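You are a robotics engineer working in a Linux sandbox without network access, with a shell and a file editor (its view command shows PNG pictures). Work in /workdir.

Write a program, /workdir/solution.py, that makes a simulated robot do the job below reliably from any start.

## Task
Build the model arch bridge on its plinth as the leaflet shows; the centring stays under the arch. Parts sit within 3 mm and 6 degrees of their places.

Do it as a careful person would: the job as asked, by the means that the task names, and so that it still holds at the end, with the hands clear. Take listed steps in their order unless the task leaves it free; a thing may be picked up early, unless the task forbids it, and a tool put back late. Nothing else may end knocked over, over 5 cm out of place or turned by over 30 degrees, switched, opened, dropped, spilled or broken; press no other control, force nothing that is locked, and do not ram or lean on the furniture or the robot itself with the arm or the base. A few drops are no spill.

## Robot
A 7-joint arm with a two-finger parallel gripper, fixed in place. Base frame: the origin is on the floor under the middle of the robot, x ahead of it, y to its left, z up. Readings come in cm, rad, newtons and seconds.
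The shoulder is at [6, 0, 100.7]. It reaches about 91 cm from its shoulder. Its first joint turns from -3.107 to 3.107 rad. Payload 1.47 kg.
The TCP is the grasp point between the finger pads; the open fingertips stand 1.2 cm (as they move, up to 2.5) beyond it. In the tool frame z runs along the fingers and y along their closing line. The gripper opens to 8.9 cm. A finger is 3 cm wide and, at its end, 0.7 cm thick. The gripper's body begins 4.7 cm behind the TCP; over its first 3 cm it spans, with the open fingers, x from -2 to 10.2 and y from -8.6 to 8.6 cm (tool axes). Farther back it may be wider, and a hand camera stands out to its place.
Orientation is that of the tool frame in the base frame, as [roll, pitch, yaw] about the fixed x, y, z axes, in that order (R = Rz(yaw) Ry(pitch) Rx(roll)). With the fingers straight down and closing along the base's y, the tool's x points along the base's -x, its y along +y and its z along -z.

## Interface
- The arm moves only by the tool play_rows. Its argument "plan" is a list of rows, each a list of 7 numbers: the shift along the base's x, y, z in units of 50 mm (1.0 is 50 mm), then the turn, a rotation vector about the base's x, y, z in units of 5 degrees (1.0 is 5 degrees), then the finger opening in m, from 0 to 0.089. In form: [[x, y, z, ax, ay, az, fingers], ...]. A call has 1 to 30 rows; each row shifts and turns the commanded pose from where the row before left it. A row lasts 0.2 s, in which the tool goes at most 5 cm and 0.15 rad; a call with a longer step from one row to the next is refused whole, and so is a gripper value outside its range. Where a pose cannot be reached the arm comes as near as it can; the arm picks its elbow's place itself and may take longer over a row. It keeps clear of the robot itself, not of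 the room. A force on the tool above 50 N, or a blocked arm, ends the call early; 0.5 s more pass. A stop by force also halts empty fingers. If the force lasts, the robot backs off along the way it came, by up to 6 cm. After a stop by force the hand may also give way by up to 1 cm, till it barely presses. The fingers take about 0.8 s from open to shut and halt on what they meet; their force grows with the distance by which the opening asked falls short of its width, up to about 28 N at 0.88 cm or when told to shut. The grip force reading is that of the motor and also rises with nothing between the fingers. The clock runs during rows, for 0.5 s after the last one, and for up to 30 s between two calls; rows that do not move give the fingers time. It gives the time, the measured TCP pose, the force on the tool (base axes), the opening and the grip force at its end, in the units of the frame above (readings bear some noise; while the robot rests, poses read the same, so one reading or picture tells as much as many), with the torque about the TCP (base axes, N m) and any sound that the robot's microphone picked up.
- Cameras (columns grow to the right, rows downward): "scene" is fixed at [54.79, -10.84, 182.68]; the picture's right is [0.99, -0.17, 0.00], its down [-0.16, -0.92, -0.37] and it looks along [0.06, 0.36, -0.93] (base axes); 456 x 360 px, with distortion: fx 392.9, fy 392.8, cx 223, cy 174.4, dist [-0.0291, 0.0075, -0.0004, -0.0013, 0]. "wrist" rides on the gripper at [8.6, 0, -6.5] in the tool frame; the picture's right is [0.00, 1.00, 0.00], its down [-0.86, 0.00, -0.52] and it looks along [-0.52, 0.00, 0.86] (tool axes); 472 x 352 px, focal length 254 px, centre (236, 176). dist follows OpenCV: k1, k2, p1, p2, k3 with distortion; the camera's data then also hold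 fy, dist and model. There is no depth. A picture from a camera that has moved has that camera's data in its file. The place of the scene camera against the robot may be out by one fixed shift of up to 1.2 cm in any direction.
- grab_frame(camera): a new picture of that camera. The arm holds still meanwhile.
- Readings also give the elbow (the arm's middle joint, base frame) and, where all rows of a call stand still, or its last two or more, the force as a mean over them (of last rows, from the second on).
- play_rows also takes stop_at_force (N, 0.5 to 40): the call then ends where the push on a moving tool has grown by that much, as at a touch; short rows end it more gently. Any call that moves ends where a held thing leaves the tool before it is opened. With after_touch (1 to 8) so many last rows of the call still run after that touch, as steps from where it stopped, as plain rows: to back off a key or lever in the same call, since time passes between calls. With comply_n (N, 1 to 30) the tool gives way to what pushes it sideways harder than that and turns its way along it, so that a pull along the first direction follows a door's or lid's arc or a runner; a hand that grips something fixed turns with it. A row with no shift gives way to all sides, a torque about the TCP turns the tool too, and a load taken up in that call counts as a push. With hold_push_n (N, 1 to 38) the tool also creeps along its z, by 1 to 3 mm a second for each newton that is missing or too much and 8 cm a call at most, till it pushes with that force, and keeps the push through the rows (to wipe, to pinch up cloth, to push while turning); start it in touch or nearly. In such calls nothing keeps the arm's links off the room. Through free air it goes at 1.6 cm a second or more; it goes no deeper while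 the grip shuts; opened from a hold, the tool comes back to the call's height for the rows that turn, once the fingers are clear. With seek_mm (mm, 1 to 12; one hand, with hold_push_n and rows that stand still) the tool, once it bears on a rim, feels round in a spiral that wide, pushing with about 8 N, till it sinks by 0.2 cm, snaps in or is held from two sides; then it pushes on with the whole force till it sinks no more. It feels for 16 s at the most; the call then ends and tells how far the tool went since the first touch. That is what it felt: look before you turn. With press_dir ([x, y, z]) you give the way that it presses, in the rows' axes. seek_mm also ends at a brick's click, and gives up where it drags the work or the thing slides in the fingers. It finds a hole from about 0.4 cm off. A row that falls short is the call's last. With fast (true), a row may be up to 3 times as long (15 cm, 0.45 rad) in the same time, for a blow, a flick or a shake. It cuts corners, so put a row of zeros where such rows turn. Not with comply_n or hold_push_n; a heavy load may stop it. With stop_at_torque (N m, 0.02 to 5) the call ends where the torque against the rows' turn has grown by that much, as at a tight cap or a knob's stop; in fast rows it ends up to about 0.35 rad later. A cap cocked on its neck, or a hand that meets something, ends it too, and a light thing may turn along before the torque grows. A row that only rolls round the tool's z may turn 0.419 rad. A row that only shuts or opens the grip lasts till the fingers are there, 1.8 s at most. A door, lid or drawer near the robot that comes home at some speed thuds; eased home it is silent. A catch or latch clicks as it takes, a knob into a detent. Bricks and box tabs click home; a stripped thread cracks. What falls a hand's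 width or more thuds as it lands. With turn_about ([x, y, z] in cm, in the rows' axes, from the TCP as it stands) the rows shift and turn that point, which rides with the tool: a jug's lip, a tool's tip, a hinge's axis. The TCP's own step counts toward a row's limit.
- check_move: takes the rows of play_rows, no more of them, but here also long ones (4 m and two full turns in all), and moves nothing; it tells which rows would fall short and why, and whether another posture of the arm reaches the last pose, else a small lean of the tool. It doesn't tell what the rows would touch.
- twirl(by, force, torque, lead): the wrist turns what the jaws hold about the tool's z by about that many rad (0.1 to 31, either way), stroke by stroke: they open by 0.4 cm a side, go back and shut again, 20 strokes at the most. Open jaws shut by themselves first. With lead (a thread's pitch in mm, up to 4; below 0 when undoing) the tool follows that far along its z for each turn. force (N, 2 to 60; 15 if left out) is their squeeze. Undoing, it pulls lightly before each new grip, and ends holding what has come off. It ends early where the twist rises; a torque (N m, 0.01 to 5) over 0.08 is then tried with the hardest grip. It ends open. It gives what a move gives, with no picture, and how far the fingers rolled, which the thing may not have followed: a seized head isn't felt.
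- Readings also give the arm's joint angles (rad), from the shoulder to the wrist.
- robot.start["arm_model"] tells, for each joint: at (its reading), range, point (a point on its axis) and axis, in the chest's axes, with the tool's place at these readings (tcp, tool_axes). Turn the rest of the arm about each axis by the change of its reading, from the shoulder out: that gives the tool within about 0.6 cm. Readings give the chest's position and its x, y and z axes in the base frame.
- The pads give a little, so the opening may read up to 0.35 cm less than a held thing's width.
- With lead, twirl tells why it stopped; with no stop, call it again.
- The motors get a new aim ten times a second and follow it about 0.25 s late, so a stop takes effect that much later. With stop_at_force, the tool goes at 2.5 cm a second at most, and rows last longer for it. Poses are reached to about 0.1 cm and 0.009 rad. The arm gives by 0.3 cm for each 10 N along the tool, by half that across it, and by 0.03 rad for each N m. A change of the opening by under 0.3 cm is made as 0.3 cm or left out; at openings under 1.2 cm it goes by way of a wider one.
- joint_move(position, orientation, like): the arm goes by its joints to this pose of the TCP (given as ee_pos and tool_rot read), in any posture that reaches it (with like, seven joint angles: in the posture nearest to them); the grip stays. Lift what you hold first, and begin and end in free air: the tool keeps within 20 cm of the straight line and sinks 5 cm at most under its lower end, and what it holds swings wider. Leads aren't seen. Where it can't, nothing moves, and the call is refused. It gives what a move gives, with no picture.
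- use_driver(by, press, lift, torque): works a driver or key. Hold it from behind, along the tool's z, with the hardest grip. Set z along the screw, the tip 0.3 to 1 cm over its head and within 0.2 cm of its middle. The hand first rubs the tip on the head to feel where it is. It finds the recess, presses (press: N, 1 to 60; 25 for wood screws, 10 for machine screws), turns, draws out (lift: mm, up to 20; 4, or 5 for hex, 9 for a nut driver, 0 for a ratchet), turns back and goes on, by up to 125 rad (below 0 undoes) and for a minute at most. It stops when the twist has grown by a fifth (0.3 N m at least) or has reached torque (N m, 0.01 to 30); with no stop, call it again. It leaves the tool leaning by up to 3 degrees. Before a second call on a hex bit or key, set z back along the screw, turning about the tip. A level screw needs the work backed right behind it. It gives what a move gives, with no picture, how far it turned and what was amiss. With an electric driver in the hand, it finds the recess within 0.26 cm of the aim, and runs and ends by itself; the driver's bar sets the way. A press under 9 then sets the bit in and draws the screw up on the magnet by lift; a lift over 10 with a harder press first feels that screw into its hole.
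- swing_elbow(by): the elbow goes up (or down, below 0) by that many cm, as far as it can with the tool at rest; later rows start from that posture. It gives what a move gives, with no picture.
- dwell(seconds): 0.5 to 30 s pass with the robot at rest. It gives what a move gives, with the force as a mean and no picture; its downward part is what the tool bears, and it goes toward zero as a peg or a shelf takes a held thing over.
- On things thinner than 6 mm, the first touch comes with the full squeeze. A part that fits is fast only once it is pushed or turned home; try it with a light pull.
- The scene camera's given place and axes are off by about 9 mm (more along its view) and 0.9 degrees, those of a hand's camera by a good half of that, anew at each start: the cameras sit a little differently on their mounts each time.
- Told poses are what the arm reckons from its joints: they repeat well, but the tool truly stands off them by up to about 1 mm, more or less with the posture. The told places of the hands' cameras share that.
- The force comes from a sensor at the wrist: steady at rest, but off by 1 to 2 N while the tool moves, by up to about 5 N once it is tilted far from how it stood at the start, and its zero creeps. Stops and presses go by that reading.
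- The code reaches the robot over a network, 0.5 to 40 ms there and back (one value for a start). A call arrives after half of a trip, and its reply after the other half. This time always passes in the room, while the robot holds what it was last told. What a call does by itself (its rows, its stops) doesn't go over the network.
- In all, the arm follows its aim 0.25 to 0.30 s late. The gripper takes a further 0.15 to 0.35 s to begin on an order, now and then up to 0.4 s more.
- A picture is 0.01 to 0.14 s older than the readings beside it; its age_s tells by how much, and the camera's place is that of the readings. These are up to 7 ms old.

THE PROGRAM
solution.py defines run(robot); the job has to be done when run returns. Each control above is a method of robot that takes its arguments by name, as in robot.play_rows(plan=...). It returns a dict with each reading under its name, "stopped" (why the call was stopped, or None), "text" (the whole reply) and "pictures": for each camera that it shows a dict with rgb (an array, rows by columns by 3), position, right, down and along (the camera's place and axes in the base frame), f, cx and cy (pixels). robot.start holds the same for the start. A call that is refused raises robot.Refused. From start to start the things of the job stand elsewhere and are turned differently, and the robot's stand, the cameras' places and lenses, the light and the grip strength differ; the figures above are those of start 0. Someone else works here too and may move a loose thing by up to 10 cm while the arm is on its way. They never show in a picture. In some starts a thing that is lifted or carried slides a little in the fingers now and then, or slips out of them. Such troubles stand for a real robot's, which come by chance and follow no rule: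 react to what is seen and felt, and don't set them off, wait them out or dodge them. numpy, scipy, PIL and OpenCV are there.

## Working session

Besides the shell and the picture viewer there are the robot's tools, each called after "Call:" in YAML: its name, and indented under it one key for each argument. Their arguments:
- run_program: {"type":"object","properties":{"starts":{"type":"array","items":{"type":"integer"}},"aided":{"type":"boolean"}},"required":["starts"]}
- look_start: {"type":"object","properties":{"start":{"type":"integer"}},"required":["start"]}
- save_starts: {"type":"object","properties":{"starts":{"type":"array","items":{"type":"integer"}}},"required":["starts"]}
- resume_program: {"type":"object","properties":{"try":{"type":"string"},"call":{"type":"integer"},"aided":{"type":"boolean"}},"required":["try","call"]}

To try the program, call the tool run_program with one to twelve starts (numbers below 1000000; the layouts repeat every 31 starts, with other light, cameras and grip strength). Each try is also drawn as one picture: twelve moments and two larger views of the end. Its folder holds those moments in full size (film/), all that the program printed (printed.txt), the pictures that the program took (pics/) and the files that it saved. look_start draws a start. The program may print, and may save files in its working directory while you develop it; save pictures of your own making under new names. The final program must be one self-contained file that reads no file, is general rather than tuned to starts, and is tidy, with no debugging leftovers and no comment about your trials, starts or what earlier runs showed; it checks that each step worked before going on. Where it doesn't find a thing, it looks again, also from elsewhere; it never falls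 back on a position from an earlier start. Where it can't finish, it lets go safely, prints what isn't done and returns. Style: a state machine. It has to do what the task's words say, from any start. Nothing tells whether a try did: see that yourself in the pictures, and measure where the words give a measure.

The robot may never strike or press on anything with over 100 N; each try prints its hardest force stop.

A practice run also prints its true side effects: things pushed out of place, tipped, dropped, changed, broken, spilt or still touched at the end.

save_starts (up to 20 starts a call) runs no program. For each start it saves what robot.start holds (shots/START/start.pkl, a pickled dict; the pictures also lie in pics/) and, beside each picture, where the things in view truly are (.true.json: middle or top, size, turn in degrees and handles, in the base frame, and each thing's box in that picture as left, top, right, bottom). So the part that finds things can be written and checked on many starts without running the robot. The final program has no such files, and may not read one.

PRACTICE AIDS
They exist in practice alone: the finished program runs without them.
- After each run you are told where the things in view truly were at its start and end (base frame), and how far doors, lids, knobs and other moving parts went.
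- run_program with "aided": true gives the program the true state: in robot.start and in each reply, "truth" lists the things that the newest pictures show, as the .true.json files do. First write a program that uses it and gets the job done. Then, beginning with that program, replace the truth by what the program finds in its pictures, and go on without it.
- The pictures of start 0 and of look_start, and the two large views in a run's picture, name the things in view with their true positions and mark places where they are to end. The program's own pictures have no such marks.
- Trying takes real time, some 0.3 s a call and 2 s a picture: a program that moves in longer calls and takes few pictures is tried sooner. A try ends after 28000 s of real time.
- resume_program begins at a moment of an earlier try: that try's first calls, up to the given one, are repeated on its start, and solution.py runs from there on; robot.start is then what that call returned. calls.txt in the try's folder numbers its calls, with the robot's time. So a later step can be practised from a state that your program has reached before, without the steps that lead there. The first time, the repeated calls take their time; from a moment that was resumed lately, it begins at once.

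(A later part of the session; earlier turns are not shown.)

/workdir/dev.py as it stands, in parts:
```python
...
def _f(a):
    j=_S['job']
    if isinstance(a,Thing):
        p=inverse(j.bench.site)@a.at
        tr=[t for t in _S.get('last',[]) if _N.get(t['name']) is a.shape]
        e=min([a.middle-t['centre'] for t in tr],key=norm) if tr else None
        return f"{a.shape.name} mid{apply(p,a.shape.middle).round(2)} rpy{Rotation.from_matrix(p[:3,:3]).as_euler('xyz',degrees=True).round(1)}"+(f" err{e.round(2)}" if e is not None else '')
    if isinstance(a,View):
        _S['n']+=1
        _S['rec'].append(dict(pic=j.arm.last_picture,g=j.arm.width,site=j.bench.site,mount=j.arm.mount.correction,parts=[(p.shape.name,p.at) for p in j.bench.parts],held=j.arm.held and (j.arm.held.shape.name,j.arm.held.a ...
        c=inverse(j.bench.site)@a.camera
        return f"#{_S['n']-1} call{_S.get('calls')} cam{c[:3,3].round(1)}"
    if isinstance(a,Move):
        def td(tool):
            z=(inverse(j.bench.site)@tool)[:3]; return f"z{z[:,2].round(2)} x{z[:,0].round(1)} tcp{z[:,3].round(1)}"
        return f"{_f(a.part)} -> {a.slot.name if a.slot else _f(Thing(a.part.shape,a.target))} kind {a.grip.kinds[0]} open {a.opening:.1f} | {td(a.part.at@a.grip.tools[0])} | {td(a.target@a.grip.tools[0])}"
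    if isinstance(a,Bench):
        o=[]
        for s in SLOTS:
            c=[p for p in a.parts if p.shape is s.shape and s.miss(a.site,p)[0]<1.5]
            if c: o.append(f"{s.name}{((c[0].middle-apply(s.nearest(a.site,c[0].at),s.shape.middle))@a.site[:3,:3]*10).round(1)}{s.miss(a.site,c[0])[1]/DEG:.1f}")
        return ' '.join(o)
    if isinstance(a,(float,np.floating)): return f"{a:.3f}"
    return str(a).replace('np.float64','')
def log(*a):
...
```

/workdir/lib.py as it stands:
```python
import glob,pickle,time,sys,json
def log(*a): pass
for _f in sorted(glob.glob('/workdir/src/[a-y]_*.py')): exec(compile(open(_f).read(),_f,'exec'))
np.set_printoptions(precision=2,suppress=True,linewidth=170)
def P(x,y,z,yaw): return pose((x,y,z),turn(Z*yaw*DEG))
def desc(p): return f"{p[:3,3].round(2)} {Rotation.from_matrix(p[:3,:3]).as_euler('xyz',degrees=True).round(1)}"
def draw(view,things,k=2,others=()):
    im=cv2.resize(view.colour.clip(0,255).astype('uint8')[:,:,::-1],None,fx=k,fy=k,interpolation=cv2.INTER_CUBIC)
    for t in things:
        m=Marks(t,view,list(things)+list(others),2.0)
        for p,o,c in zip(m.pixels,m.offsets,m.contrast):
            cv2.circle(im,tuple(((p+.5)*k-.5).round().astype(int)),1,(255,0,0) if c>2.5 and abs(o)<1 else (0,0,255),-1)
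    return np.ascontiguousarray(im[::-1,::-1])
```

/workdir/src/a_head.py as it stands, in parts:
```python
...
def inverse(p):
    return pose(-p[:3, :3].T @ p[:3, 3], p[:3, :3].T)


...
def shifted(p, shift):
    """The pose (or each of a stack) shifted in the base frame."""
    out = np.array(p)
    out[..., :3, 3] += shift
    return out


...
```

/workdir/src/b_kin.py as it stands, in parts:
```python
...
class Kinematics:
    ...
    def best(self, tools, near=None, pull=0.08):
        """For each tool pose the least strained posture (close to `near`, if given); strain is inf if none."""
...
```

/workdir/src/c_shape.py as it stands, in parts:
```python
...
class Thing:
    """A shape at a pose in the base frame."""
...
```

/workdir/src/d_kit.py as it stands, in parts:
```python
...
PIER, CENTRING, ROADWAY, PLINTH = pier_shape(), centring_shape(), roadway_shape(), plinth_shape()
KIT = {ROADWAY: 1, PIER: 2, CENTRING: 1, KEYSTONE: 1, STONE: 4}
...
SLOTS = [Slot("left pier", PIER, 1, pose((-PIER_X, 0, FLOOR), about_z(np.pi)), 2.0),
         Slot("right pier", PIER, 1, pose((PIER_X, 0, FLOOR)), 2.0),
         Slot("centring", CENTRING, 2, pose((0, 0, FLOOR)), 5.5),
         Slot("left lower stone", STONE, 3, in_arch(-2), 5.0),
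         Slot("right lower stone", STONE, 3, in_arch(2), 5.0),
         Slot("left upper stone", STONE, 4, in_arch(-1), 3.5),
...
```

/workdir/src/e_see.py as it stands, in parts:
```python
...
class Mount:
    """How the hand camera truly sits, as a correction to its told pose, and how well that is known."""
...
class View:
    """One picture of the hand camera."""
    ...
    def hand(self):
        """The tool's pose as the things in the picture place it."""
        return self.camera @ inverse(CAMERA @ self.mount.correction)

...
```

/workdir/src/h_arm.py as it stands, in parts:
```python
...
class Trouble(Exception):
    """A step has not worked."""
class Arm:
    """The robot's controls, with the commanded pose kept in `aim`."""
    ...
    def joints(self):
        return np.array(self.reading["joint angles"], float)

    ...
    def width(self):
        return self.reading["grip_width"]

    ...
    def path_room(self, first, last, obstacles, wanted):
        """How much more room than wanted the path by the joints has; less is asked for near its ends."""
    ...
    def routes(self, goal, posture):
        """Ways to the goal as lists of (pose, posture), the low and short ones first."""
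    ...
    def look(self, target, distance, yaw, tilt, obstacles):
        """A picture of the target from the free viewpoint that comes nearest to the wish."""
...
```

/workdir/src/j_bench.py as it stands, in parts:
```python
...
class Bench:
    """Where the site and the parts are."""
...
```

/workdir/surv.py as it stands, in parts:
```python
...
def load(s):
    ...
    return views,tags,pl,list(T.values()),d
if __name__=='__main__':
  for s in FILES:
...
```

View /workdir/runs/010_start21/film.png

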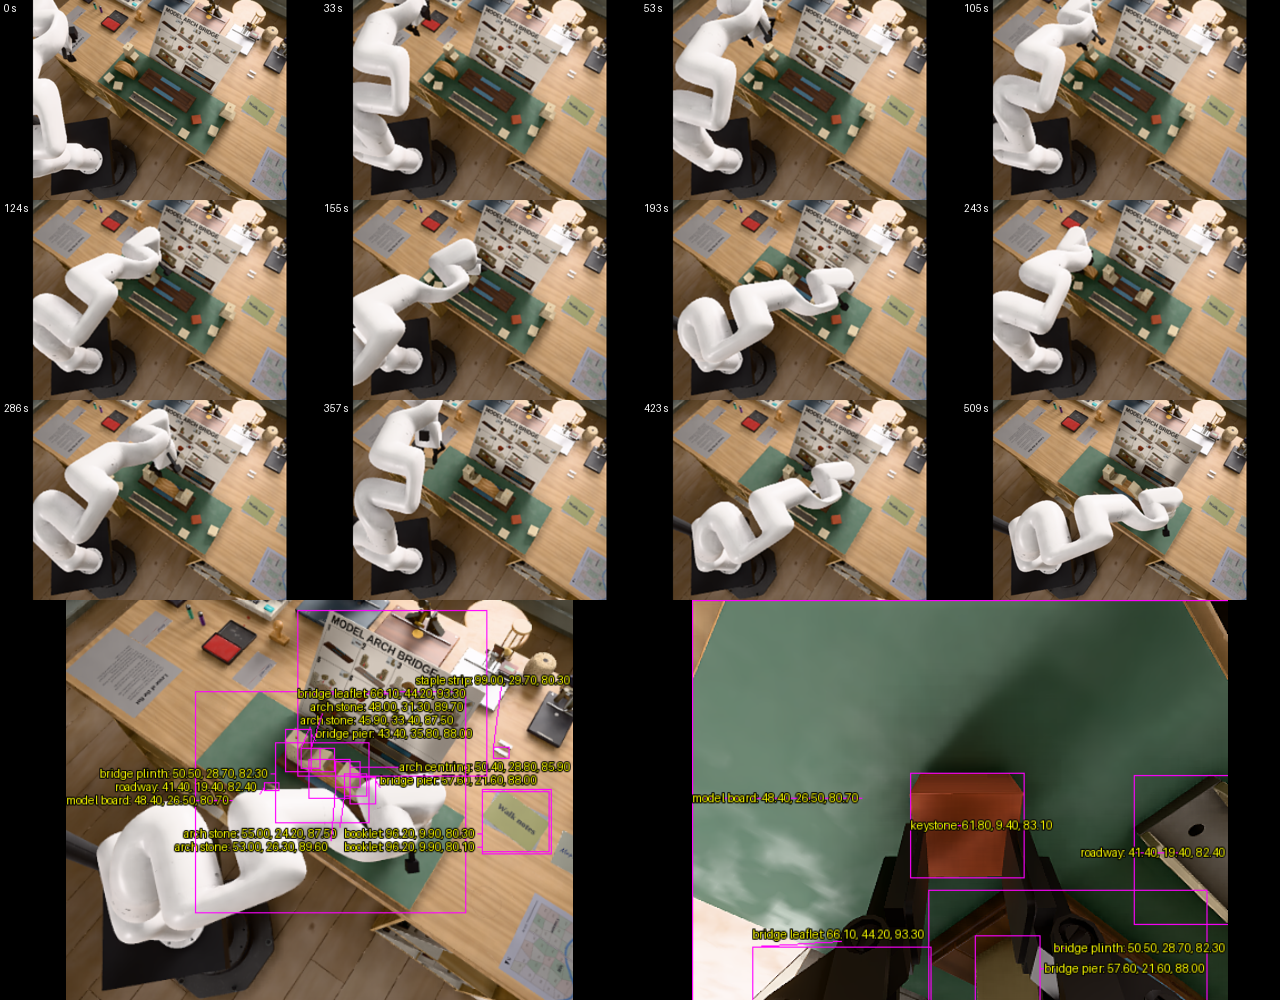

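```bash
cd /workdir; F='grep -v -e ^rivals -e refit'; cat runs/010_start21/log.txt | $F | cut -c1-260 | tail -62; tail -8 runs/010_start21/calls.txt | cut -c1-400
```

```text
  held [(0.99)] [-0.019  0.001  0.014 -0.001 -0.    -0.001]
  hover miss [ 0.007  0.03   0.013  0.002  0.002 -0.003] [-0.031  0.031 -0.016 -0.002 -0.001  0.002]
  access [0.549] [6.2]
STATE lower 420.400 [real 928 cpu 106]
   call 237 play_rows stopped in row 13: the force on the tool changed by as much as was asked; the commanded pose now lies on the row's line, as far along as the tool got None
  not arrived stopped in row 13: the force on the tool changed by as much as was asked; the commanded pose now lies on the row's line, as far along as the tool got [-0.042 -0.08  -0.425  0.003  0.    -0.002]
  gap -0.075 [-0.4  0.5  1.1] [-0.04 -0.01  0.02] stopped in row 13: the force on the tool changed by as much as was asked; the commanded pose now lies on the row's line, as far along as the tool got
STATE release 426.400 [real 945 cpu 106]
  released arch stone mid[3.59 0.1  8.11] rpy[   0.1  -23.8 -179.8] err[-1.78  1.97  2.16]
STATE inspect 430.500 [real 952 cpu 106]
picture #50 call242 cam[ 11.3 -12.8  26.6]
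picture #51 call245 cam[ 7.1 -1.  31.6]
  steady [ 0.06  -0.061  0.045 -0.001 -0.001  0.001] [(0.84), (0.82), (0.94), (0.76), (0.99), (0.7), (0.73)]
  steady [ 0.062 -0.067  0.048 -0.001 -0.001  0.002] [(0.78), (0.89), (0.88), (0.96), (0.93), (0.75), (0.79)]
misses left pier[-0.8 -0.5  0.5]0.4 right pier[ 0.7 -0.5  0.6]0.3 centring[-1.6  0.1  0.1]0.8 left lower stone[-0.6  0.2  0.6]1.2 right lower stone[ 0.4 -0.3 -0.6]0.5 right upper stone[0.  0.6 0.6]1.0
STATE choose 439.700 [real 968 cpu 107]
table ['left upper stone'] [[0.97]]
MOVE arch stone mid[ 19.96 -14.92   1.36] rpy[ 0.5  0.5 92.2] err[-0.03  0.07  0.03] -> left upper stone kind 54 open 6.2 | z[-0.01 -0.01 -1.  ] x[-0.  1. -0.] tcp[ 20.  -15.3   3. ] | z[ 0.41 -0.   -0.91] x[-0.9  0.  -0.4] tcp[-3.9 -0.   9.8]
STATE approach 439.700 [real 972 cpu 111]
picture #52 call249 cam[19.4 -7.2 20.6]
  part arch stone mid[ 20.01 -14.91   1.33] rpy[ 0.5 -0.3 92.1] err[0.01 0.04 0.01]
picture #53 call252 cam[19.4 -7.5 13.5]
  part arch stone mid[ 19.99 -14.94   1.28] rpy[ 0.  -0.  92.1] err[-0.02  0.03 -0.05]
STATE take 458.500 [real 1000 cpu 111]
  width 4.390 28.200 [-0.3 -0.2  0.5]
picture #54 call257 cam[19.5 -7.4 12.5]
  held [(0.98)] [ 0.053 -0.01  -0.031 -0.007  0.018  0.003]
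STATE line_up 462.600 [real 1012 cpu 111]
picture #55 call262 cam[-13.9  -4.9  15.9]
  steady [ 0.129 -0.115  0.123  0.002  0.002 -0.001] [(0.73), (0.73), (0.89), (0.8), (0.74), (0.0), (0.68)]
  held [(0.5), (0.9)] [-0.025 -0.006  0.46   0.005 -0.085  0.001]
picture #56 call265 cam[-13.7  -0.4  17. ]
  steady [ 0.162 -0.12   0.125  0.002  0.002 -0.   ] [(0.93), (0.96), (0.94), (0.86), (0.78), (0.0), (0.0)]
  held [(0.87)] [ 0.004  0.007 -0.018  0.    -0.003 -0.001]
  hover miss [-0.05   0.025 -0.002  0.004  0.002 -0.004] [ 0.017 -0.036 -0.023 -0.002  0.001  0.002]
  access [0.45] [6.2]
STATE lower 471.300 [real 1036 cpu 112]
   call 268 play_rows stopped in row 12: the force on the tool changed by as much as was asked; the commanded pose now lies on the row's line, as far along as the tool got None
  not arrived stopped in row 12: the force on the tool changed by as much as was asked; the commanded pose now lies on the row's line, as far along as the tool got [-0.09   0.036 -0.567  0.001 -0.001 -0.004]
  gap 0.067 [ 0.3 -0.8  1.2] [0.07 0.02 0.01] stopped in row 12: the force on the tool changed by as much as was asked; the commanded pose now lies on the row's line, as far along as the tool got
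STATE release 477.000 [real 1051 cpu 112]
  released arch stone mid[-3.55  0.05  8.25] rpy[   0.1   24.2 -179.7] err[ 0.16 -0.09 -3.29]
STATE inspect 480.900 [real 1059 cpu 112]
picture #57 call273 cam[  4.3 -12.8  26.6]
picture #58 call276 cam[ 0.1 -1.1 31.7]
  steady [ 0.044 -0.053  0.075 -0.002 -0.001  0.   ] [(0.85), (0.85), (0.91), (0.58), (0.88), (0.97), (0.64), (0.76)]
  steady [ 0.067 -0.042  0.033 -0.001 -0.002 -0.   ] [(0.78), (0.89), (0.94), (0.85), (0.92), (0.9), (0.79), (0.87)]
misses left pier[-0.7 -0.4  0.3]0.3 right pier[ 0.7 -0.5  0.6]0.3 centring[-1.6  0.1  0.1]0.8 left lower stone[-0.6  0.2  0.6]1.2 right lower stone[ 0.4 -0.3 -0.6]0.5 left upper stone[-0.7  0.2  0.6]0.7 right upper stone[-0.1  0.6  0.8]0.6
STATE choose 489.400 [real 1075 cpu 113]
table ['keystone'] [[1.094]]
MOVE keystone mid[21.5  -5.55  1.63] rpy[  0.7  -0.3 -47.1] err[ 0.01 -0.03  0.08] -> keystone kind 54 open 6.2 | z[ 0.01  0.01 -1.  ] x[ 0.7 -0.7  0. ] tcp[21.5 -5.6  3.3] | z[ 0.  0. -1.] x[1. 0. 0.] tcp[-0.  -0.  10.8]
STATE approach 489.400 [real 1079 cpu 117]
picture #59 call280 cam[ 26.9 -11.2  20.8]
  part keystone mid[21.52 -5.56  1.62] rpy[  0.4  -0.5 -47.9] err[ 0.02 -0.05  0.06]
picture #60 call283 cam[ 27.  -11.2  13.8]
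  part keystone mid[21.53 -5.55  1.56] rpy[  0.1  -0.7 -48. ] err[ 0.03 -0.04  0.01]
STATE take 505.500 [real 1107 cpu 117]
  width 4.390 27.600 [-0.2 -0.1  0.5]
   call 286 play_rows stopped in row 5: the held thing left the tool; the commanded pose is now the measured one None
  not arrived stopped in row 5: the held thing left the tool; the commanded pose is now the measured one [-0.029 -0.063 -0.031 -0.001  0.001 -0.004]
TROUBLE the keystone doesn't come up
STATE recover 508.600 [real 1114 cpu 117]
279 497.3 s dwell
280 497.3 s grab_frame
281 501.0 s play_rows
282 502.0 s dwell
283 502.0 s grab_frame
284 505.5 s play_rows
285 507.0 s play_rows
286 508.6 s play_rows
```

```bash
cd /workdir; F='grep -v -e ^rivals -e refit'; echo == 11;  cat runs/010_start11/log.txt | $F | cut -c1-200 | tail -32; echo == 4; cat runs/010_start4/log.txt | $F | cut -c1-200 | tail -80
```

```text
== 11
  part pier mid[24.76  5.36  5.38] rpy[ -0.1   0.1 169.1] err[ 0.1  -0.13  0.1 ]
STATE take 168.200 [real 355 cpu 62]
  width 4.410 27.900 [-0.2  0.1  0. ]
picture #21 call93 cam[29.7  5.  19. ]
  held [(0.92)] [-0.024 -0.005  0.164  0.002 -0.007  0.001]
STATE line_up 172.200 [real 366 cpu 63]
picture #22 call98 cam[ 4.8 -5.1 19.2]
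  steady [ 0.048 -0.136  0.08   0.     0.001 -0.005] [(0.77), (0.0)]
  held [(0.96)] [ 0.002 -0.01  -0.002  0.001  0.003  0.002]
picture #23 call101 cam[ 4.7 -0.5 19.2]
  steady [ 0.06  -0.132  0.073  0.001  0.    -0.004] [(0.8), (0.0)]
  held [(0.95)] [-0.001 -0.005  0.     0.001  0.    -0.001]
  hover miss [ 0.007 -0.101 -0.    -0.003 -0.002  0.004] [ 0.005  0.055  0.004  0.004  0.002 -0.005]
  access [0.164] [6.2]
STATE lower 183.700 [real 397 cpu 63]
   call 104 play_rows stopped in row 7: the force on the tool changed by as much as was asked; the commanded pose now lies on the row's line, as far along as the tool got None
  not arrived stopped in row 7: the force on the tool changed by as much as was asked; the commanded pose now lies on the row's line, as far along as the tool got [-0.027 -0.059 -1.114 -0.004  0.001  
  gap 0.614 [-0.1 -0.2  1.5] [ 0.03 -0.05 -0.01] stopped in row 7: the force on the tool changed by as much as was asked; the commanded pose now lies on the row's line, as far along as the tool got
  caught [-0.705 -0.864  3.997] [1.872 0.769 2.212]
   call 111 play_rows stopped in row 7: the force on the tool changed by as much as was asked; the commanded pose now lies on the row's line, as far along as the tool got None
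  not arrived stopped in row 7: the force on the tool changed by as much as was asked; the commanded pose now lies on the row's line, as far along as the tool got [-0.004 -0.005 -1.084  0.004  0.002 -
  gap 0.584 [0.  0.1 1.8] [-0.03  0.03  0.01] stopped in row 7: the force on the tool changed by as much as was asked; the commanded pose now lies on the row's line, as far along as the tool got
  caught [-0.142  0.268  4.001] [ 0.685 -1.746  1.954]
   call 117 play_rows stopped in row 12: the force on the tool changed by as much as was asked; the commanded pose now lies on the row's line, as far along as the tool got None
  not arrived stopped in row 12: the force on the tool changed by as much as was asked; the commanded pose now lies on the row's line, as far along as the tool got [ 0.013  0.011 -0.624 -0.004 -0.002 
  gap 0.124 [-0.1  0.1  1.5] [-0.02 -0.03  0.01] stopped in row 12: the force on the tool changed by as much as was asked; the commanded pose now lies on the row's line, as far along as the tool got
  pushed [-1.6  1.9  2.1]
STATE release 204.000 [real 451 cpu 63]
  released pier mid[10.14 -0.09  6.64] rpy[ 0.1  0.5 -0.2] err[ 0.23 -0.62 -1.73]
STATE inspect 207.900 [real 458 cpu 63]
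TROUBLE no viewpoint can be reached
STATE recover 207.900 [real 461 cpu 66]
== 4
STATE release 177.500 [real 370 cpu 63]
  released pier mid[10.09 -0.04  6.67] rpy[0.4 0.3 0.2] err[ 0.29 -0.35 -1.68]
STATE inspect 181.700 [real 378 cpu 63]
picture #24 call99 cam[ 17.3 -13.2  24.4]
picture #25 call102 cam[13.7 -1.6 29.6]
  steady [ 0.053 -0.069  0.063  0.    -0.     0.   ] [(0.91), (0.93), (0.86)]
  steady [ 0.029 -0.063  0.01   0.    -0.001  0.   ] [(0.93), (0.86), (0.93)]
misses left pier[-1.  -0.3  0.6]0.6 right pier[ 0.7 -0.3  1.4]0.6
STATE choose 190.100 [real 393 cpu 64]
table ['centring'] [[0.004]]
MOVE centring mid[-26.65  -3.52   3.15] rpy[ 0.5 -0.2 17.1] err[-0.06  0.07  0.08] -> centring kind 54 open 6.2 | z[ 0.    0.01 -1.  ] x[1.  0.3 0. ] tcp[-26.7  -3.5   4.9] | z[ 0. -0. -1.] x[1. 0. 0.
STATE approach 190.100 [real 400 cpu 71]
picture #26 call106 cam[-18.6  -1.5  21.9]
  part centring mid[-26.53  -3.49   3.22] rpy[-0. -0. 17.] err[0.05 0.01 0.14]
picture #27 call109 cam[-18.6  -1.4  14.9]
  part centring mid[-26.53  -3.49   3.14] rpy[-0.1  0.1 17. ] err[0.05 0.01 0.07]
STATE take 209.600 [real 430 cpu 71]
  width 4.410 28.100 [-0.2  0.   0.9]
picture #28 call114 cam[-18.5  -1.4  13.9]
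  held [(0.97)] [ 0.029 -0.004 -0.053 -0.001  0.001  0.   ]
STATE line_up 213.800 [real 442 cpu 71]
picture #29 call119 cam[ 8.2 -4.8 17.6]
  steady [-0.014 -0.042  0.076 -0.001 -0.001  0.001] [(0.9), (0.0), (0.9)]
  held [(0.96)] [ 0.002 -0.005 -0.013  0.001 -0.001  0.001]
picture #30 call122 cam[ 8.2 -0.2 17.5]
  steady [-0.009 -0.023  0.064 -0.    -0.002  0.001] [(0.88), (0.0), (0.95)]
  held [(0.89)] [-0.019  0.021 -0.009 -0.003 -0.005 -0.002]
  hover miss [ 0.014  0.012 -0.027 -0.001 -0.004 -0.003] [-0.004 -0.031  0.03  -0.001 -0.001  0.001]
  access [0.021] [6.2]
STATE lower 222.600 [real 464 cpu 72]
   call 125 play_rows stopped in row 7: the force on the tool changed by as much as was asked; the commanded pose now lies on the row's line, as far along as the tool got None
  not arrived stopped in row 7: the force on the tool changed by as much as was asked; the commanded pose now lies on the row's line, as far along as the tool got [-0.029 -0.024 -1.145 -0.001  0.002 -
  gap 0.645 [0.2 0.2 1.8] [ 0.03 -0.02 -0.03] stopped in row 7: the force on the tool changed by as much as was asked; the commanded pose now lies on the row's line, as far along as the tool got
  caught [-0.291 -0.285  4.099] [5.32  1.484 2.191]
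   call 132 play_rows stopped in row 10: the force on the tool changed by as much as was asked; the commanded pose now lies on the row's line, as far along as the tool got None
  not arrived stopped in row 10: the force on the tool changed by as much as was asked; the commanded pose now lies on the row's line, as far along as the tool got [ 0.045  0.009 -0.655  0.001  0.002 
  gap 0.155 [0.4 0.4 0. ] [ 0.   -0.01 -0.03] stopped in row 10: the force on the tool changed by as much as was asked; the commanded pose now lies on the row's line, as far along as the tool got
STATE release 237.200 [real 502 cpu 72]
  released centring mid[-0.06 -0.08  4.51] rpy[-0.1  0.2  0.1] err[-0.02 -0.1  -5.12]
STATE inspect 241.400 [real 508 cpu 72]
picture #31 call137 cam[  7.3 -13.2  22.3]
picture #32 call140 cam[ 3.8 -1.7 27.3]
  steady [ 0.041 -0.037  0.066  0.    -0.001  0.   ] [(0.9), (0.91), (0.89), (0.76)]
  steady [ 0.028 -0.058  0.053  0.    -0.001 -0.   ] [(0.9), (0.89), (0.93), (0.97)]
misses left pier[-0.6 -0.4  1. ]0.5 right pier[ 0.8 -0.4  1.3]0.4 centring[-0.6 -0.7  1.1]0.6
STATE choose 247.000 [real 517 cpu 72]
table ['left lower stone', 'right lower stone', 'left upper stone', 'right upper stone'] [[  2.222   2.186 100.908 100.875]
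 [  2.245   2.208 100.911 100.878]
 [  2.228   2.192 100.922 100.888]
 [  2.23    2.194 100.934 100.9  ]]
MOVE arch stone mid[-20.56 -12.53   1.38] rpy[-0.4  0.5 -3.1] err[-0.13  0.09  0.1 ] -> right lower stone kind 50 open 6.2 | z[ 0.64 -0.04 -0.77] x[ 0.8 -0.   0.6] tcp[-22.3 -12.4   3.5] | z[-0.14 -0.
STATE approach 247.000 [real 528 cpu 83]
picture #33 call144 cam[-26.7 -12.3  21.8]
  part arch stone mid[-20.58 -12.52   1.46] rpy[-0.3  0.3 -3.1] err[-0.13  0.12  0.18]
picture #34 call147 cam[-22.2 -12.6  16.6]
  part arch stone mid[-20.55 -12.49   1.39] rpy[-0.3  1.3 -3.1] err[-0.09  0.11  0.11]
STATE take 269.900 [real 563 cpu 83]
  width 4.410 27.900 [0.2 0.4 0.5]
picture #35 call152 cam[-19.4 -12.7  16.5]
  held [(0.95)] [-0.016 -0.028  0.1    0.008  0.066 -0.007]
STATE line_up 274.100 [real 574 cpu 83]
picture #36 call157 cam[16.5 -0.3 17.9]
  steady [-0.018 -0.038  0.059  0.    -0.     0.   ] [(0.53), (0.9), (0.95), (0.0)]
  held [(0.98)] [ 0.089  0.012  0.223  0.003  0.13  -0.   ]
  hover miss [ 0.014  0.096  0.198  0.09   0.092 -0.002] [-0.006 -0.019 -0.024  0.     0.002  0.   ]
picture #37 call160 cam[17.3 -0.2 16.7]
  steady [-0.042 -0.04   0.063  0.    -0.     0.001] [(0.38), (0.79), (0.95), (0.0)]
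  held [(0.8)] [-0.076  0.026  0.103  0.002  0.031 -0.001]
  hover miss [ 0.104 -0.083  0.033  0.023  0.024 -0.   ] [ 0.013  0.044  0.041 -0.003 -0.001 -0.   ]
picture #38 call163 cam[17.6 -0.2 16.3]
  steady [-0.02  -0.031  0.084  0.    -0.     0.   ] [(0.44), (0.63), (0.95), (0.0)]
  held [(0.64), (0.12), (0.55), (0.86)] [-0.432  0.003 -0.596  0.003 -0.13  -0.   ]
  hover miss [ 0.142 -0.164 -0.747 -0.097 -0.087  0.002] [-0.044  0.008  0.014  0.003 -0.002  0.001]
picture #39 call166 cam[17.1 -0.1 17.1]
  steady [-0.012 -0.044  0.059  0.    -0.     0.   ] [(0.31), (0.94), (0.95), (0.0)]
  held [(0.46), (0.44), (0.41), (0.74), (0.51), (0.43), (0.73)] [-0.585 -0.     0.527  0.004  0.059 -0.004]
  hover miss [ 0.468 -0.448  0.376  0.041  0.04  -0.001] [ 0.026 -0.027  0.016 -0.002  0.005 -0.003]
  access [inf] [4.4]
TROUBLE the arch stone has slid too far in the fingers to be set there
STATE recover 287.600 [real 614 cpu 84]
```

```bash
cd /workdir; cat > rec.py <<'EOF'
# rec.py <run dir> <idx...> : overlays what the program believed AFTER each picture (state at the next one) -> v/rec.png
from lib import *
NAMES={s.name:s for s in KIT}
def load_rec(d):
    r=pickle.load(open(f'/workdir/runs/{d}/rec.pkl','rb'))
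    for x in r['rec']: x['pic']['rgb']=cv2.imdecode(x['pic']['rgb'],1)
    return r
def view_of(x):
    m=Mount(); m.correction=x['mount']; return View(x['pic'],x['g'],m)
def things_of(x,v):
    t=[Thing(NAMES[n],a) for n,a in x['parts']]+[Thing(PLINTH,x['site'])]
    if x['held']: t.append(Thing(NAMES[x['held'][0]],v.hand@x['held'][1]))
    return t
def sheet(ims,cols,out='v/rec.png'):
    while len(ims)%cols: ims.append(ims[0]*0)
    cv2.imwrite(out,np.vstack([np.hstack(ims[i:i+cols]) for i in range(0,len(ims),cols)]))
if __name__=='__main__':
    r=load_rec(sys.argv[1])['rec']; ims=[]
    ids=[a for a in sys.argv[2:] if not a.startswith('-')]
    k=1.5 if len(ids)<=4 else 1
    for a in ids:
        i=int(a); v=view_of(r[i]); x=r[min(i+1,len(r)-1)] if '-n' in sys.argv else r[i]
        im=draw(v,[] if '-p' in sys.argv else things_of(x,v),k); cv2.putText(im,a,(5,20),0,.7,(0,255,255),2); ims.append(im)
    sheet(ims,2 if len(ims)<=4 else 3)
EOF
python rec.py 010_start4 34 35 36 37 38 39 -n
```

```text
(no output)
```

View /workdir/v/rec.png

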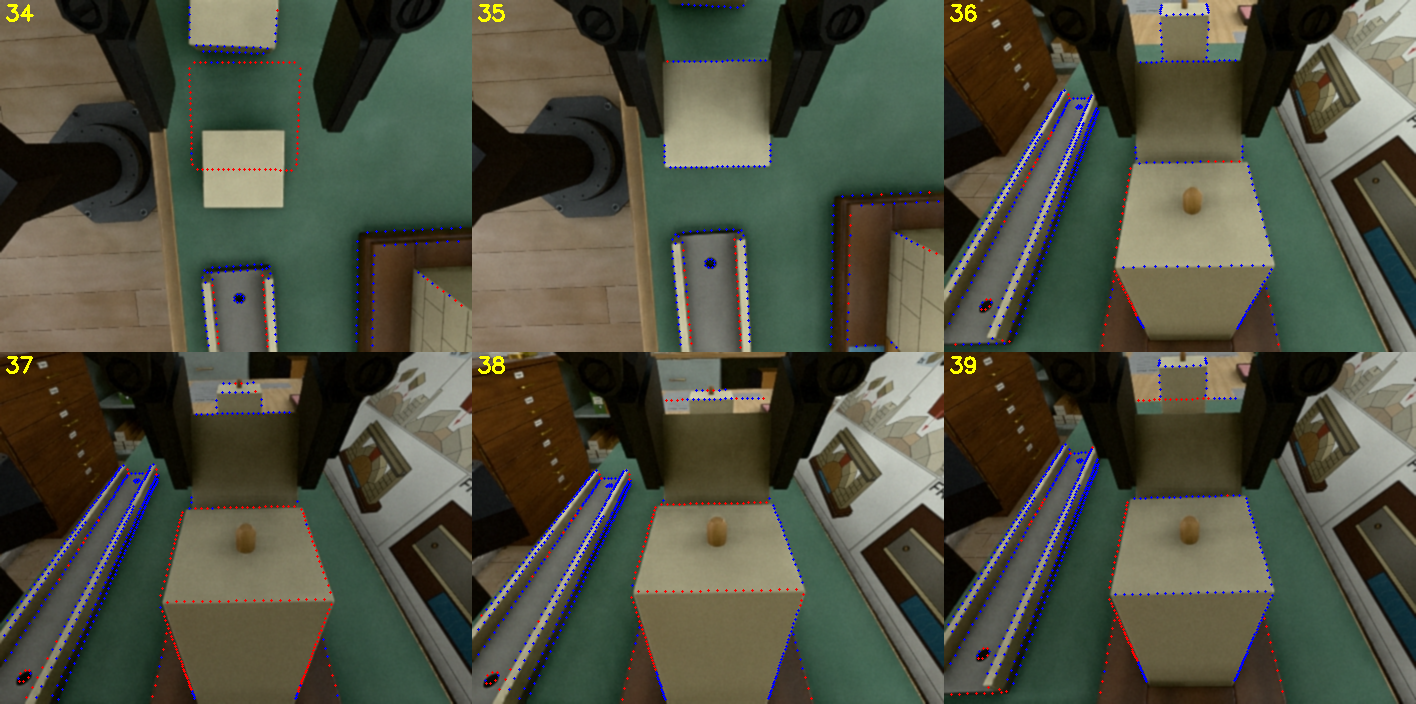

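```bash
cd /workdir; cat > t_trav.py <<'EOF'
from rec import *
r=load_rec('010_start11'); x=r['rec'][-1]
class R:
    start=r['start']; Refused=RuntimeError
arm=Arm(R); b=Bench(arm); b.site=x['site']; v=view_of(x)
b.parts=[Thing(NAMES[n],a) for n,a in x['parts']]+[Thing(PIER,b.site@SLOTS[1].ways[0])]
arm.aim=shifted(v.tool,3*Z); print(desc(inverse(b.site)@arm.aim), desc(arm.aim))
w,q,s=arm.kinematics.postures(arm.aim[None],96)
o=np.argsort(s); print(q[o[:3]],s[o[:3]]); print(q[:,6].min(),q[:,6].max(),arm.kinematics.low,arm.kinematics.high)
for sel in (q[:,6]>0,q[:,6]<0):
    if not sel.any(): continue
    j=q[sel][np.argmin(s[sel])]
    arm.reading=dict(arm.reading); arm.reading['joint angles']=j; arm.reading['grip_width']=6.2
    print('from',j)
    def travel(goal,obs,like=None):
        postures,strain=arm.kinematics.best(goal,arm.joints); print(' goal',postures[0],strain)
        out=[]
        for route in arm.routes(goal,postures[0]):
            stops=[arm.joints]+[a for _,a in route]
            out.append([round(arm.path_room(a,c,obs,1.5),1) for a,c in zip(stops,stops[1:])])
        print('  ',str(out[:12]).replace('np.float64','')); raise Trouble('x')
    arm.travel=travel
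    try: b.look(10,0,24,-60,-15,6.5)
    except Trouble: pass
EOF
OMP_NUM_THREADS=1 python t_trav.py 2>&1 | cut -c1-260
```

```text
[10.19  0.1  13.26] [ 179.7  -20.4 -179.8] [65.02 14.4  94.8 ] [179.9 -20.4 135. ]
[[ 0.08  0.71  0.08  1.08  0.23  1.57 -2.24]
 [ 0.21  0.71 -0.14  1.08  0.36  1.59 -2.3 ]
 [-0.04  0.72  0.28  1.09  0.11  1.55 -2.17]] [0.01 0.02 0.03]
-2.6160988421052633 -1.6705209473684213 [-3.05 -2.02 -3.05 -0.05 -3.05 -1.66 -3.05] [3.05 2.06 3.05 3.16 3.05 3.11 3.05]
from [ 0.08  0.71  0.08  1.08  0.23  1.57 -2.24]
 goal [ 0.21  0.28 -0.18  1.56  0.32  1.23  1.78] [0.02]
   [[(-1.0)], [(0.0), (0.6)], [(0.0), (1.5)], [(-0.0), (1.5)], [(-0.9), (1.5)], [(-0.0), (1.5), (1.5)], [(-0.7), (1.5)], [(-0.5), (1.5)], [(-0.4), (1.5)], [(-0.2), (1.5)], [(-0.4), (1.2)], [(-1.1), (1.5)]]
 goal [ 0.12  0.25 -0.13  1.5   0.29  1.33  1.76] [0.01]
   [[(-0.7)], [(0.0), (0.8)], [(0.0), (1.5)], [(-0.0), (1.5)], [(-0.5), (1.5)], [(-0.4), (1.5)], [(-0.3), (1.5)], [(-0.4), (1.4)], [(-0.7), (1.5)], [(-0.4), (1.5), (1.5)], [(-0.2), (1.5)], [(-0.7), (1.5)]]
 goal [ 0.04  0.23 -0.13  1.75  0.6   1.15  1.49] [0.05]
   [[(-1.2)], [(0.0), (0.5)], [(0.0), (1.5)], [(-0.0), (1.5)], [(-0.8), (1.5)], [(-0.0), (1.5), (1.5)], [(-0.7), (1.5)], [(-0.5), (1.5)], [(-0.4), (1.5)], [(-0.3), (1.5)], [(-0.4), (0.9)], [(-1.2), (1.5)]]
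 goal [ 0.35  0.44 -0.19  1.28  0.08  1.43  2.  ] [0.01]
   [[(-1.1)], [(0.0), (0.5)], [(0.0), (1.5)], [(-0.0), (1.5)], [(-0.8), (1.5)], [(-0.6), (1.5)], [(-0.4), (1.3)], [(-1.3), (1.5)], [(-0.4), (1.3), (1.5)], [(-0.2), (1.5)], [(-1.3), (1.5)], [(-0.2), (1.5), (1.5)]]
 goal [ 0.14  0.44 -0.13  1.32  0.32  1.41  1.45] [0.02]
   [[(-1.0)], [(0.0), (0.6)], [(0.0), (1.5)], [(-0.0), (1.5)], [(-0.9), (1.5)], [(-0.0), (1.5), (1.5)], [(-0.7), (1.5)], [(-0.5), (1.5)], [(-0.3), (1.5)], [(-0.4), (1.3)], [(-1.2), (1.5)], [(-0.4), (1.3), (1.5)]]
 goal [ 0.14  0.15 -0.08  1.75  0.29  1.26  1.45] [0.01]
   [[(-1.3)], [(0.0), (0.7)], [(0.0), (1.5)], [(-0.0), (1.5)], [(-1.0), (1.5)], [(-0.0), (1.5), (1.5)], [(-0.7), (1.5)], [(-0.5), (1.5)], [(-0.4), (1.5)], [(-0.3), (1.5)], [(-0.4), (1.3)], [(-1.2), (1.5)]]
```

```bash
cd /workdir; ls shots/6 shots/6/pics; python - <<'EOF'
import json,glob
for f in sorted(glob.glob('shots/6/pics/*scene*.true.json')):
    for t in json.load(open(f))if isinstance(json.load(open(f)),list) else json.load(open(f))['things']:
        if any(k in t['name'] for k in('pier','stone','road','centr','plinth')): print(t)
EOF
cat show2.py; cat surv.py; cat t_plan.py
```

```text
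shots/6:
pics
start.pkl

shots/6/pics:
000_scene.json
000_scene.png
000_scene.true.json
000_wrist.json
000_wrist.png
000_wrist.true.json
{'name': 'bridge pier', 'centre': [44.8, 40.5, 86.8], 'size': [7.0, 4.4, 10.6], 'yaw': 76.0, 'tilt': 0, 'foot_top_z': [81.5, 92.1], 'box': [143, 77, 168, 119]}
{'name': 'bridge pier', 'centre': [91.8, 15.3, 82.2], 'size': [7.0, 4.4, 10.6], 'yaw': 123.0, 'tilt': 90, 'foot_top_z': [80.0, 84.4], 'box': [324, 89, 356, 134]}
{'name': 'arch centring', 'centre': [35.9, 37.0, 84.7], 'size': [12.9, 4.4, 6.3], 'yaw': 124.0, 'tilt': 0, 'foot_top_z': [81.5, 87.8], 'box': [109, 109, 159, 147]}
{'name': 'arch stone', 'centre': [26.2, 30.3, 82.9], 'size': [4.3, 4.4, 2.7], 'yaw': 24.0, 'tilt': 0, 'foot_top_z': [81.5, 84.2], 'box': [98, 151, 122, 173]}
{'name': 'arch stone', 'centre': [32.5, 24.9, 82.9], 'size': [4.3, 4.4, 2.7], 'yaw': -50.0, 'tilt': 0, 'foot_top_z': [81.5, 84.2], 'box': [128, 158, 149, 180]}
{'name': 'arch stone', 'centre': [63.4, 1.7, 82.9], 'size': [4.3, 4.4, 2.7], 'yaw': 7.0, 'tilt': 0, 'foot_top_z': [81.5, 84.2], 'box': [271, 183, 294, 206]}
{'name': 'arch stone', 'centre': [74.9, -10.8, 82.4], 'size': [4.3, 4.4, 2.7], 'yaw': -95.0, 'tilt': 28, 'foot_top_z': [79.8, 85.1], 'box': [332, 206, 355, 228]}
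{'name': 'keystone', 'centre': [84.1, -4.4, 81.8], 'size': [4.5, 4.4, 3.2], 'yaw': -59.0, 'tilt': 78, 'foot_top_z': [79.3, 84.4], 'box': [349, 171, 369, 194]}
{'name': 'roadway', 'centre': [48.4, 12.4, 82.4], 'size': [27.0, 4.4, 1.9], 'yaw': -44.0, 'tilt': 0, 'foot_top_z': [81.5, 83.4], 'box': [163, 162, 264, 207]}
import json,sys,pickle,numpy as np
def truth(s):
    seen={}
    for c in ('scene','wrist'):
        for t in json.load(open(f'shots/{s}/pics/000_{c}.true.json'))['things']:
            seen[(t['name'],tuple(t.get('centre',[])))]=t
    return list(seen.values())
if __name__=='__main__':
  for s in range(int(sys.argv[1]),int(sys.argv[2])):
    T=truth(s)
    rw=[t for t in T if t['name']=='roadway']
    pl=[t for t in T if t['name']=='bridge plinth']
    if pl: a=np.radians(pl[0]['yaw']); o=np.array(pl[0]['centre'][:2])
    else:
        a=np.radians(rw[0]['yaw']-1); o=np.array(rw[0]['centre'][:2])+13*np.array([-np.sin(a),np.cos(a)])
    R=np.array([[np.cos(a),np.sin(a)],[-np.sin(a),np.cos(a)]])
    out=[]
    for t in T:
        if t['name'] in('bridge pier','arch centring','arch stone','keystone','roadway','bridge leaflet'):
            p=R@(np.array(t['centre'][:2])-o)
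            out.append(f"{t['name'].split()[-1][:3]}({p[0]:.0f},{p[1]:.0f},{(t['yaw']-np.degrees(a)+180)%360-180:.0f}"+(f" T{t['tilt']}" if t['tilt'] else '')+")")
    print(s,o.round(1),round(np.degrees(a)),' '.join(out))
from lib import *
import os
FILES={int(f.split('start')[1].split('/')[0]):f for f in sorted(glob.glob('runs/*/survey.pkl'))}
NAMES={'bridge pier':PIER,'arch centring':CENTRING,'arch stone':STONE,'keystone':KEYSTONE,'roadway':ROADWAY}
def load(s):
    d=pickle.load(open(FILES[s],'rb')); m=Mount()
    views=[View(sh['pic'],sh['g'],m) for sh in d['shots']]; tags=[sh['tag'] for sh in d['shots']]
    pl=Thing(PLINTH,d['site'])
    cal=[v for v,t in zip(views,tags) if t in('P','over')]
    sd=fit([pl],cal,reaches=(12,9,6,4,3,2,1.5),slack=ARM_NOISE,calibrate=True)
    T={}
    for sh in d['shots']:
        for t in sh['truth']:
            if t['name'] in NAMES or t['name']=='bridge plinth': T[(t['name'],tuple(t['centre']))]=t
    return views,tags,pl,list(T.values()),d
if __name__=='__main__':
  for s in FILES:
    views,tags,pl,T,d=load(s)
    tp=[t for t in T if t['name']=='bridge plinth'][0]
    out=[]
    things=[]
    for t in T:
        if t['name'] in NAMES and not t['tilt']:
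            sh=NAMES[t['name']]; R=about_z(t['yaw']*DEG); th=Thing(sh,pose(t['centre']-R@sh.middle,R)); things.append((th,t))
    cols={}
    for th,t in things:
        oth=[o for o,_ in things]
        fit([th],views,oth,reaches=(4,3,2,1.5))
        out.append(f"{th.shape.name[:3]}{agreement(th,views,oth)[0]:.2f}/{norm(th.middle-t['centre']):.2f}")
    print(s,[round(agreement(pl,[v])[0],2) for v,t in zip(views,tags) if t in('P','over')],difference(np.eye(4),views[0].mount.correction)*[1,1,1,57,57,57],pl.middle-tp['centre'],'\n   ',' '.join(out))
from surv import *
for sh in KIT:
    t=time.time(); g=grips_for(sh); print(sh.name,len(g.costs),np.bincount(g.kinds//100),'%.1fs'%(time.time()-t))
s=int(sys.argv[1])
views,tags,pl,T,d=load(s); site=pl.at; known=[]
kin=Kinematics(d['start'])
fixtures=[Thing(x,site) for x in (BOARD,DESK_TOP,PLINTH,LEAFLET,DESK_THINGS)]
for shape in (ROADWAY,PIER,CENTRING,KEYSTONE,STONE): known+=find_parts(shape,KIT[shape],views,site,fixtures,known,((-46,46),(-21,26)))
def td(tool): 
    z=(inverse(site)@tool)[:3]; return f"z{z[:,2].round(2)} x{z[:,0].round(1)} tip{(z[:,3]+2.36*z[:,2]).round(2)}"
picks={}
for th in known:
    t=time.time(); g=grips_for(th.shape); c,o=access(kin,th.shape,th.at,g,fixtures+[k for k in known if k is not th]); picks[th]=c
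    print(th.shape.name,apply(inverse(site),th.middle).round(0),np.isfinite(c).sum(),'%.2f'%c.min(),'%.1fs'%(time.time()-t))
for sl in SLOTS:
    ob=fixtures+[Thing(o.shape,site@o.ways[0]) for o in SLOTS if o.step<=sl.step and o is not sl]
    t=time.time(); g=grips_for(sl.shape); cs=np.array([access(kin,sl.shape,site@w,g,ob)[0] for w in sl.ways]); c=cs.min(0); k=c.argmin()
    print(sl.name,np.isfinite(c).sum(),'%.2f'%c.min(),td(site@sl.ways[cs[:,k].argmin()]@g.tools[k]),'%.1fs'%(time.time()-t))
    for th in known:
        if th.shape is sl.shape:
            k=(c+picks[th]).argmin(); print('     %.2f'%(c+picks[th])[k],g.kinds[k],'%.2f'%g.costs[k],td(th.at@g.tools[k]),'|',td(site@sl.ways[cs[:,k].argmin()]@g.tools[k]))
```

```bash
cd /workdir; ls runs/010_start21 runs/010_start21/film; ls runs/010_start21/pics | tail -4; cat runs/010_start21/printed.txt; cat runs/010_start21/film/*.json 2>/dev/null | head -c 600
```

```text
runs/010_start21:
calls.txt
film
film.png
log.txt
pics
printed.txt
rec.pkl
solution.py

runs/010_start21/film:
00_0s.png
01_33s.png
02_53s.png
03_105s.png
04_124s.png
05_155s.png
06_193s.png
07_243s.png
08_286s.png
09_357s.png
10_423s.png
11_509s.png
318_wrist.json
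318_wrist.png
321_wrist.json
321_wrist.png
take: the keystone doesn't come up
Not done: keystone, roadway
```

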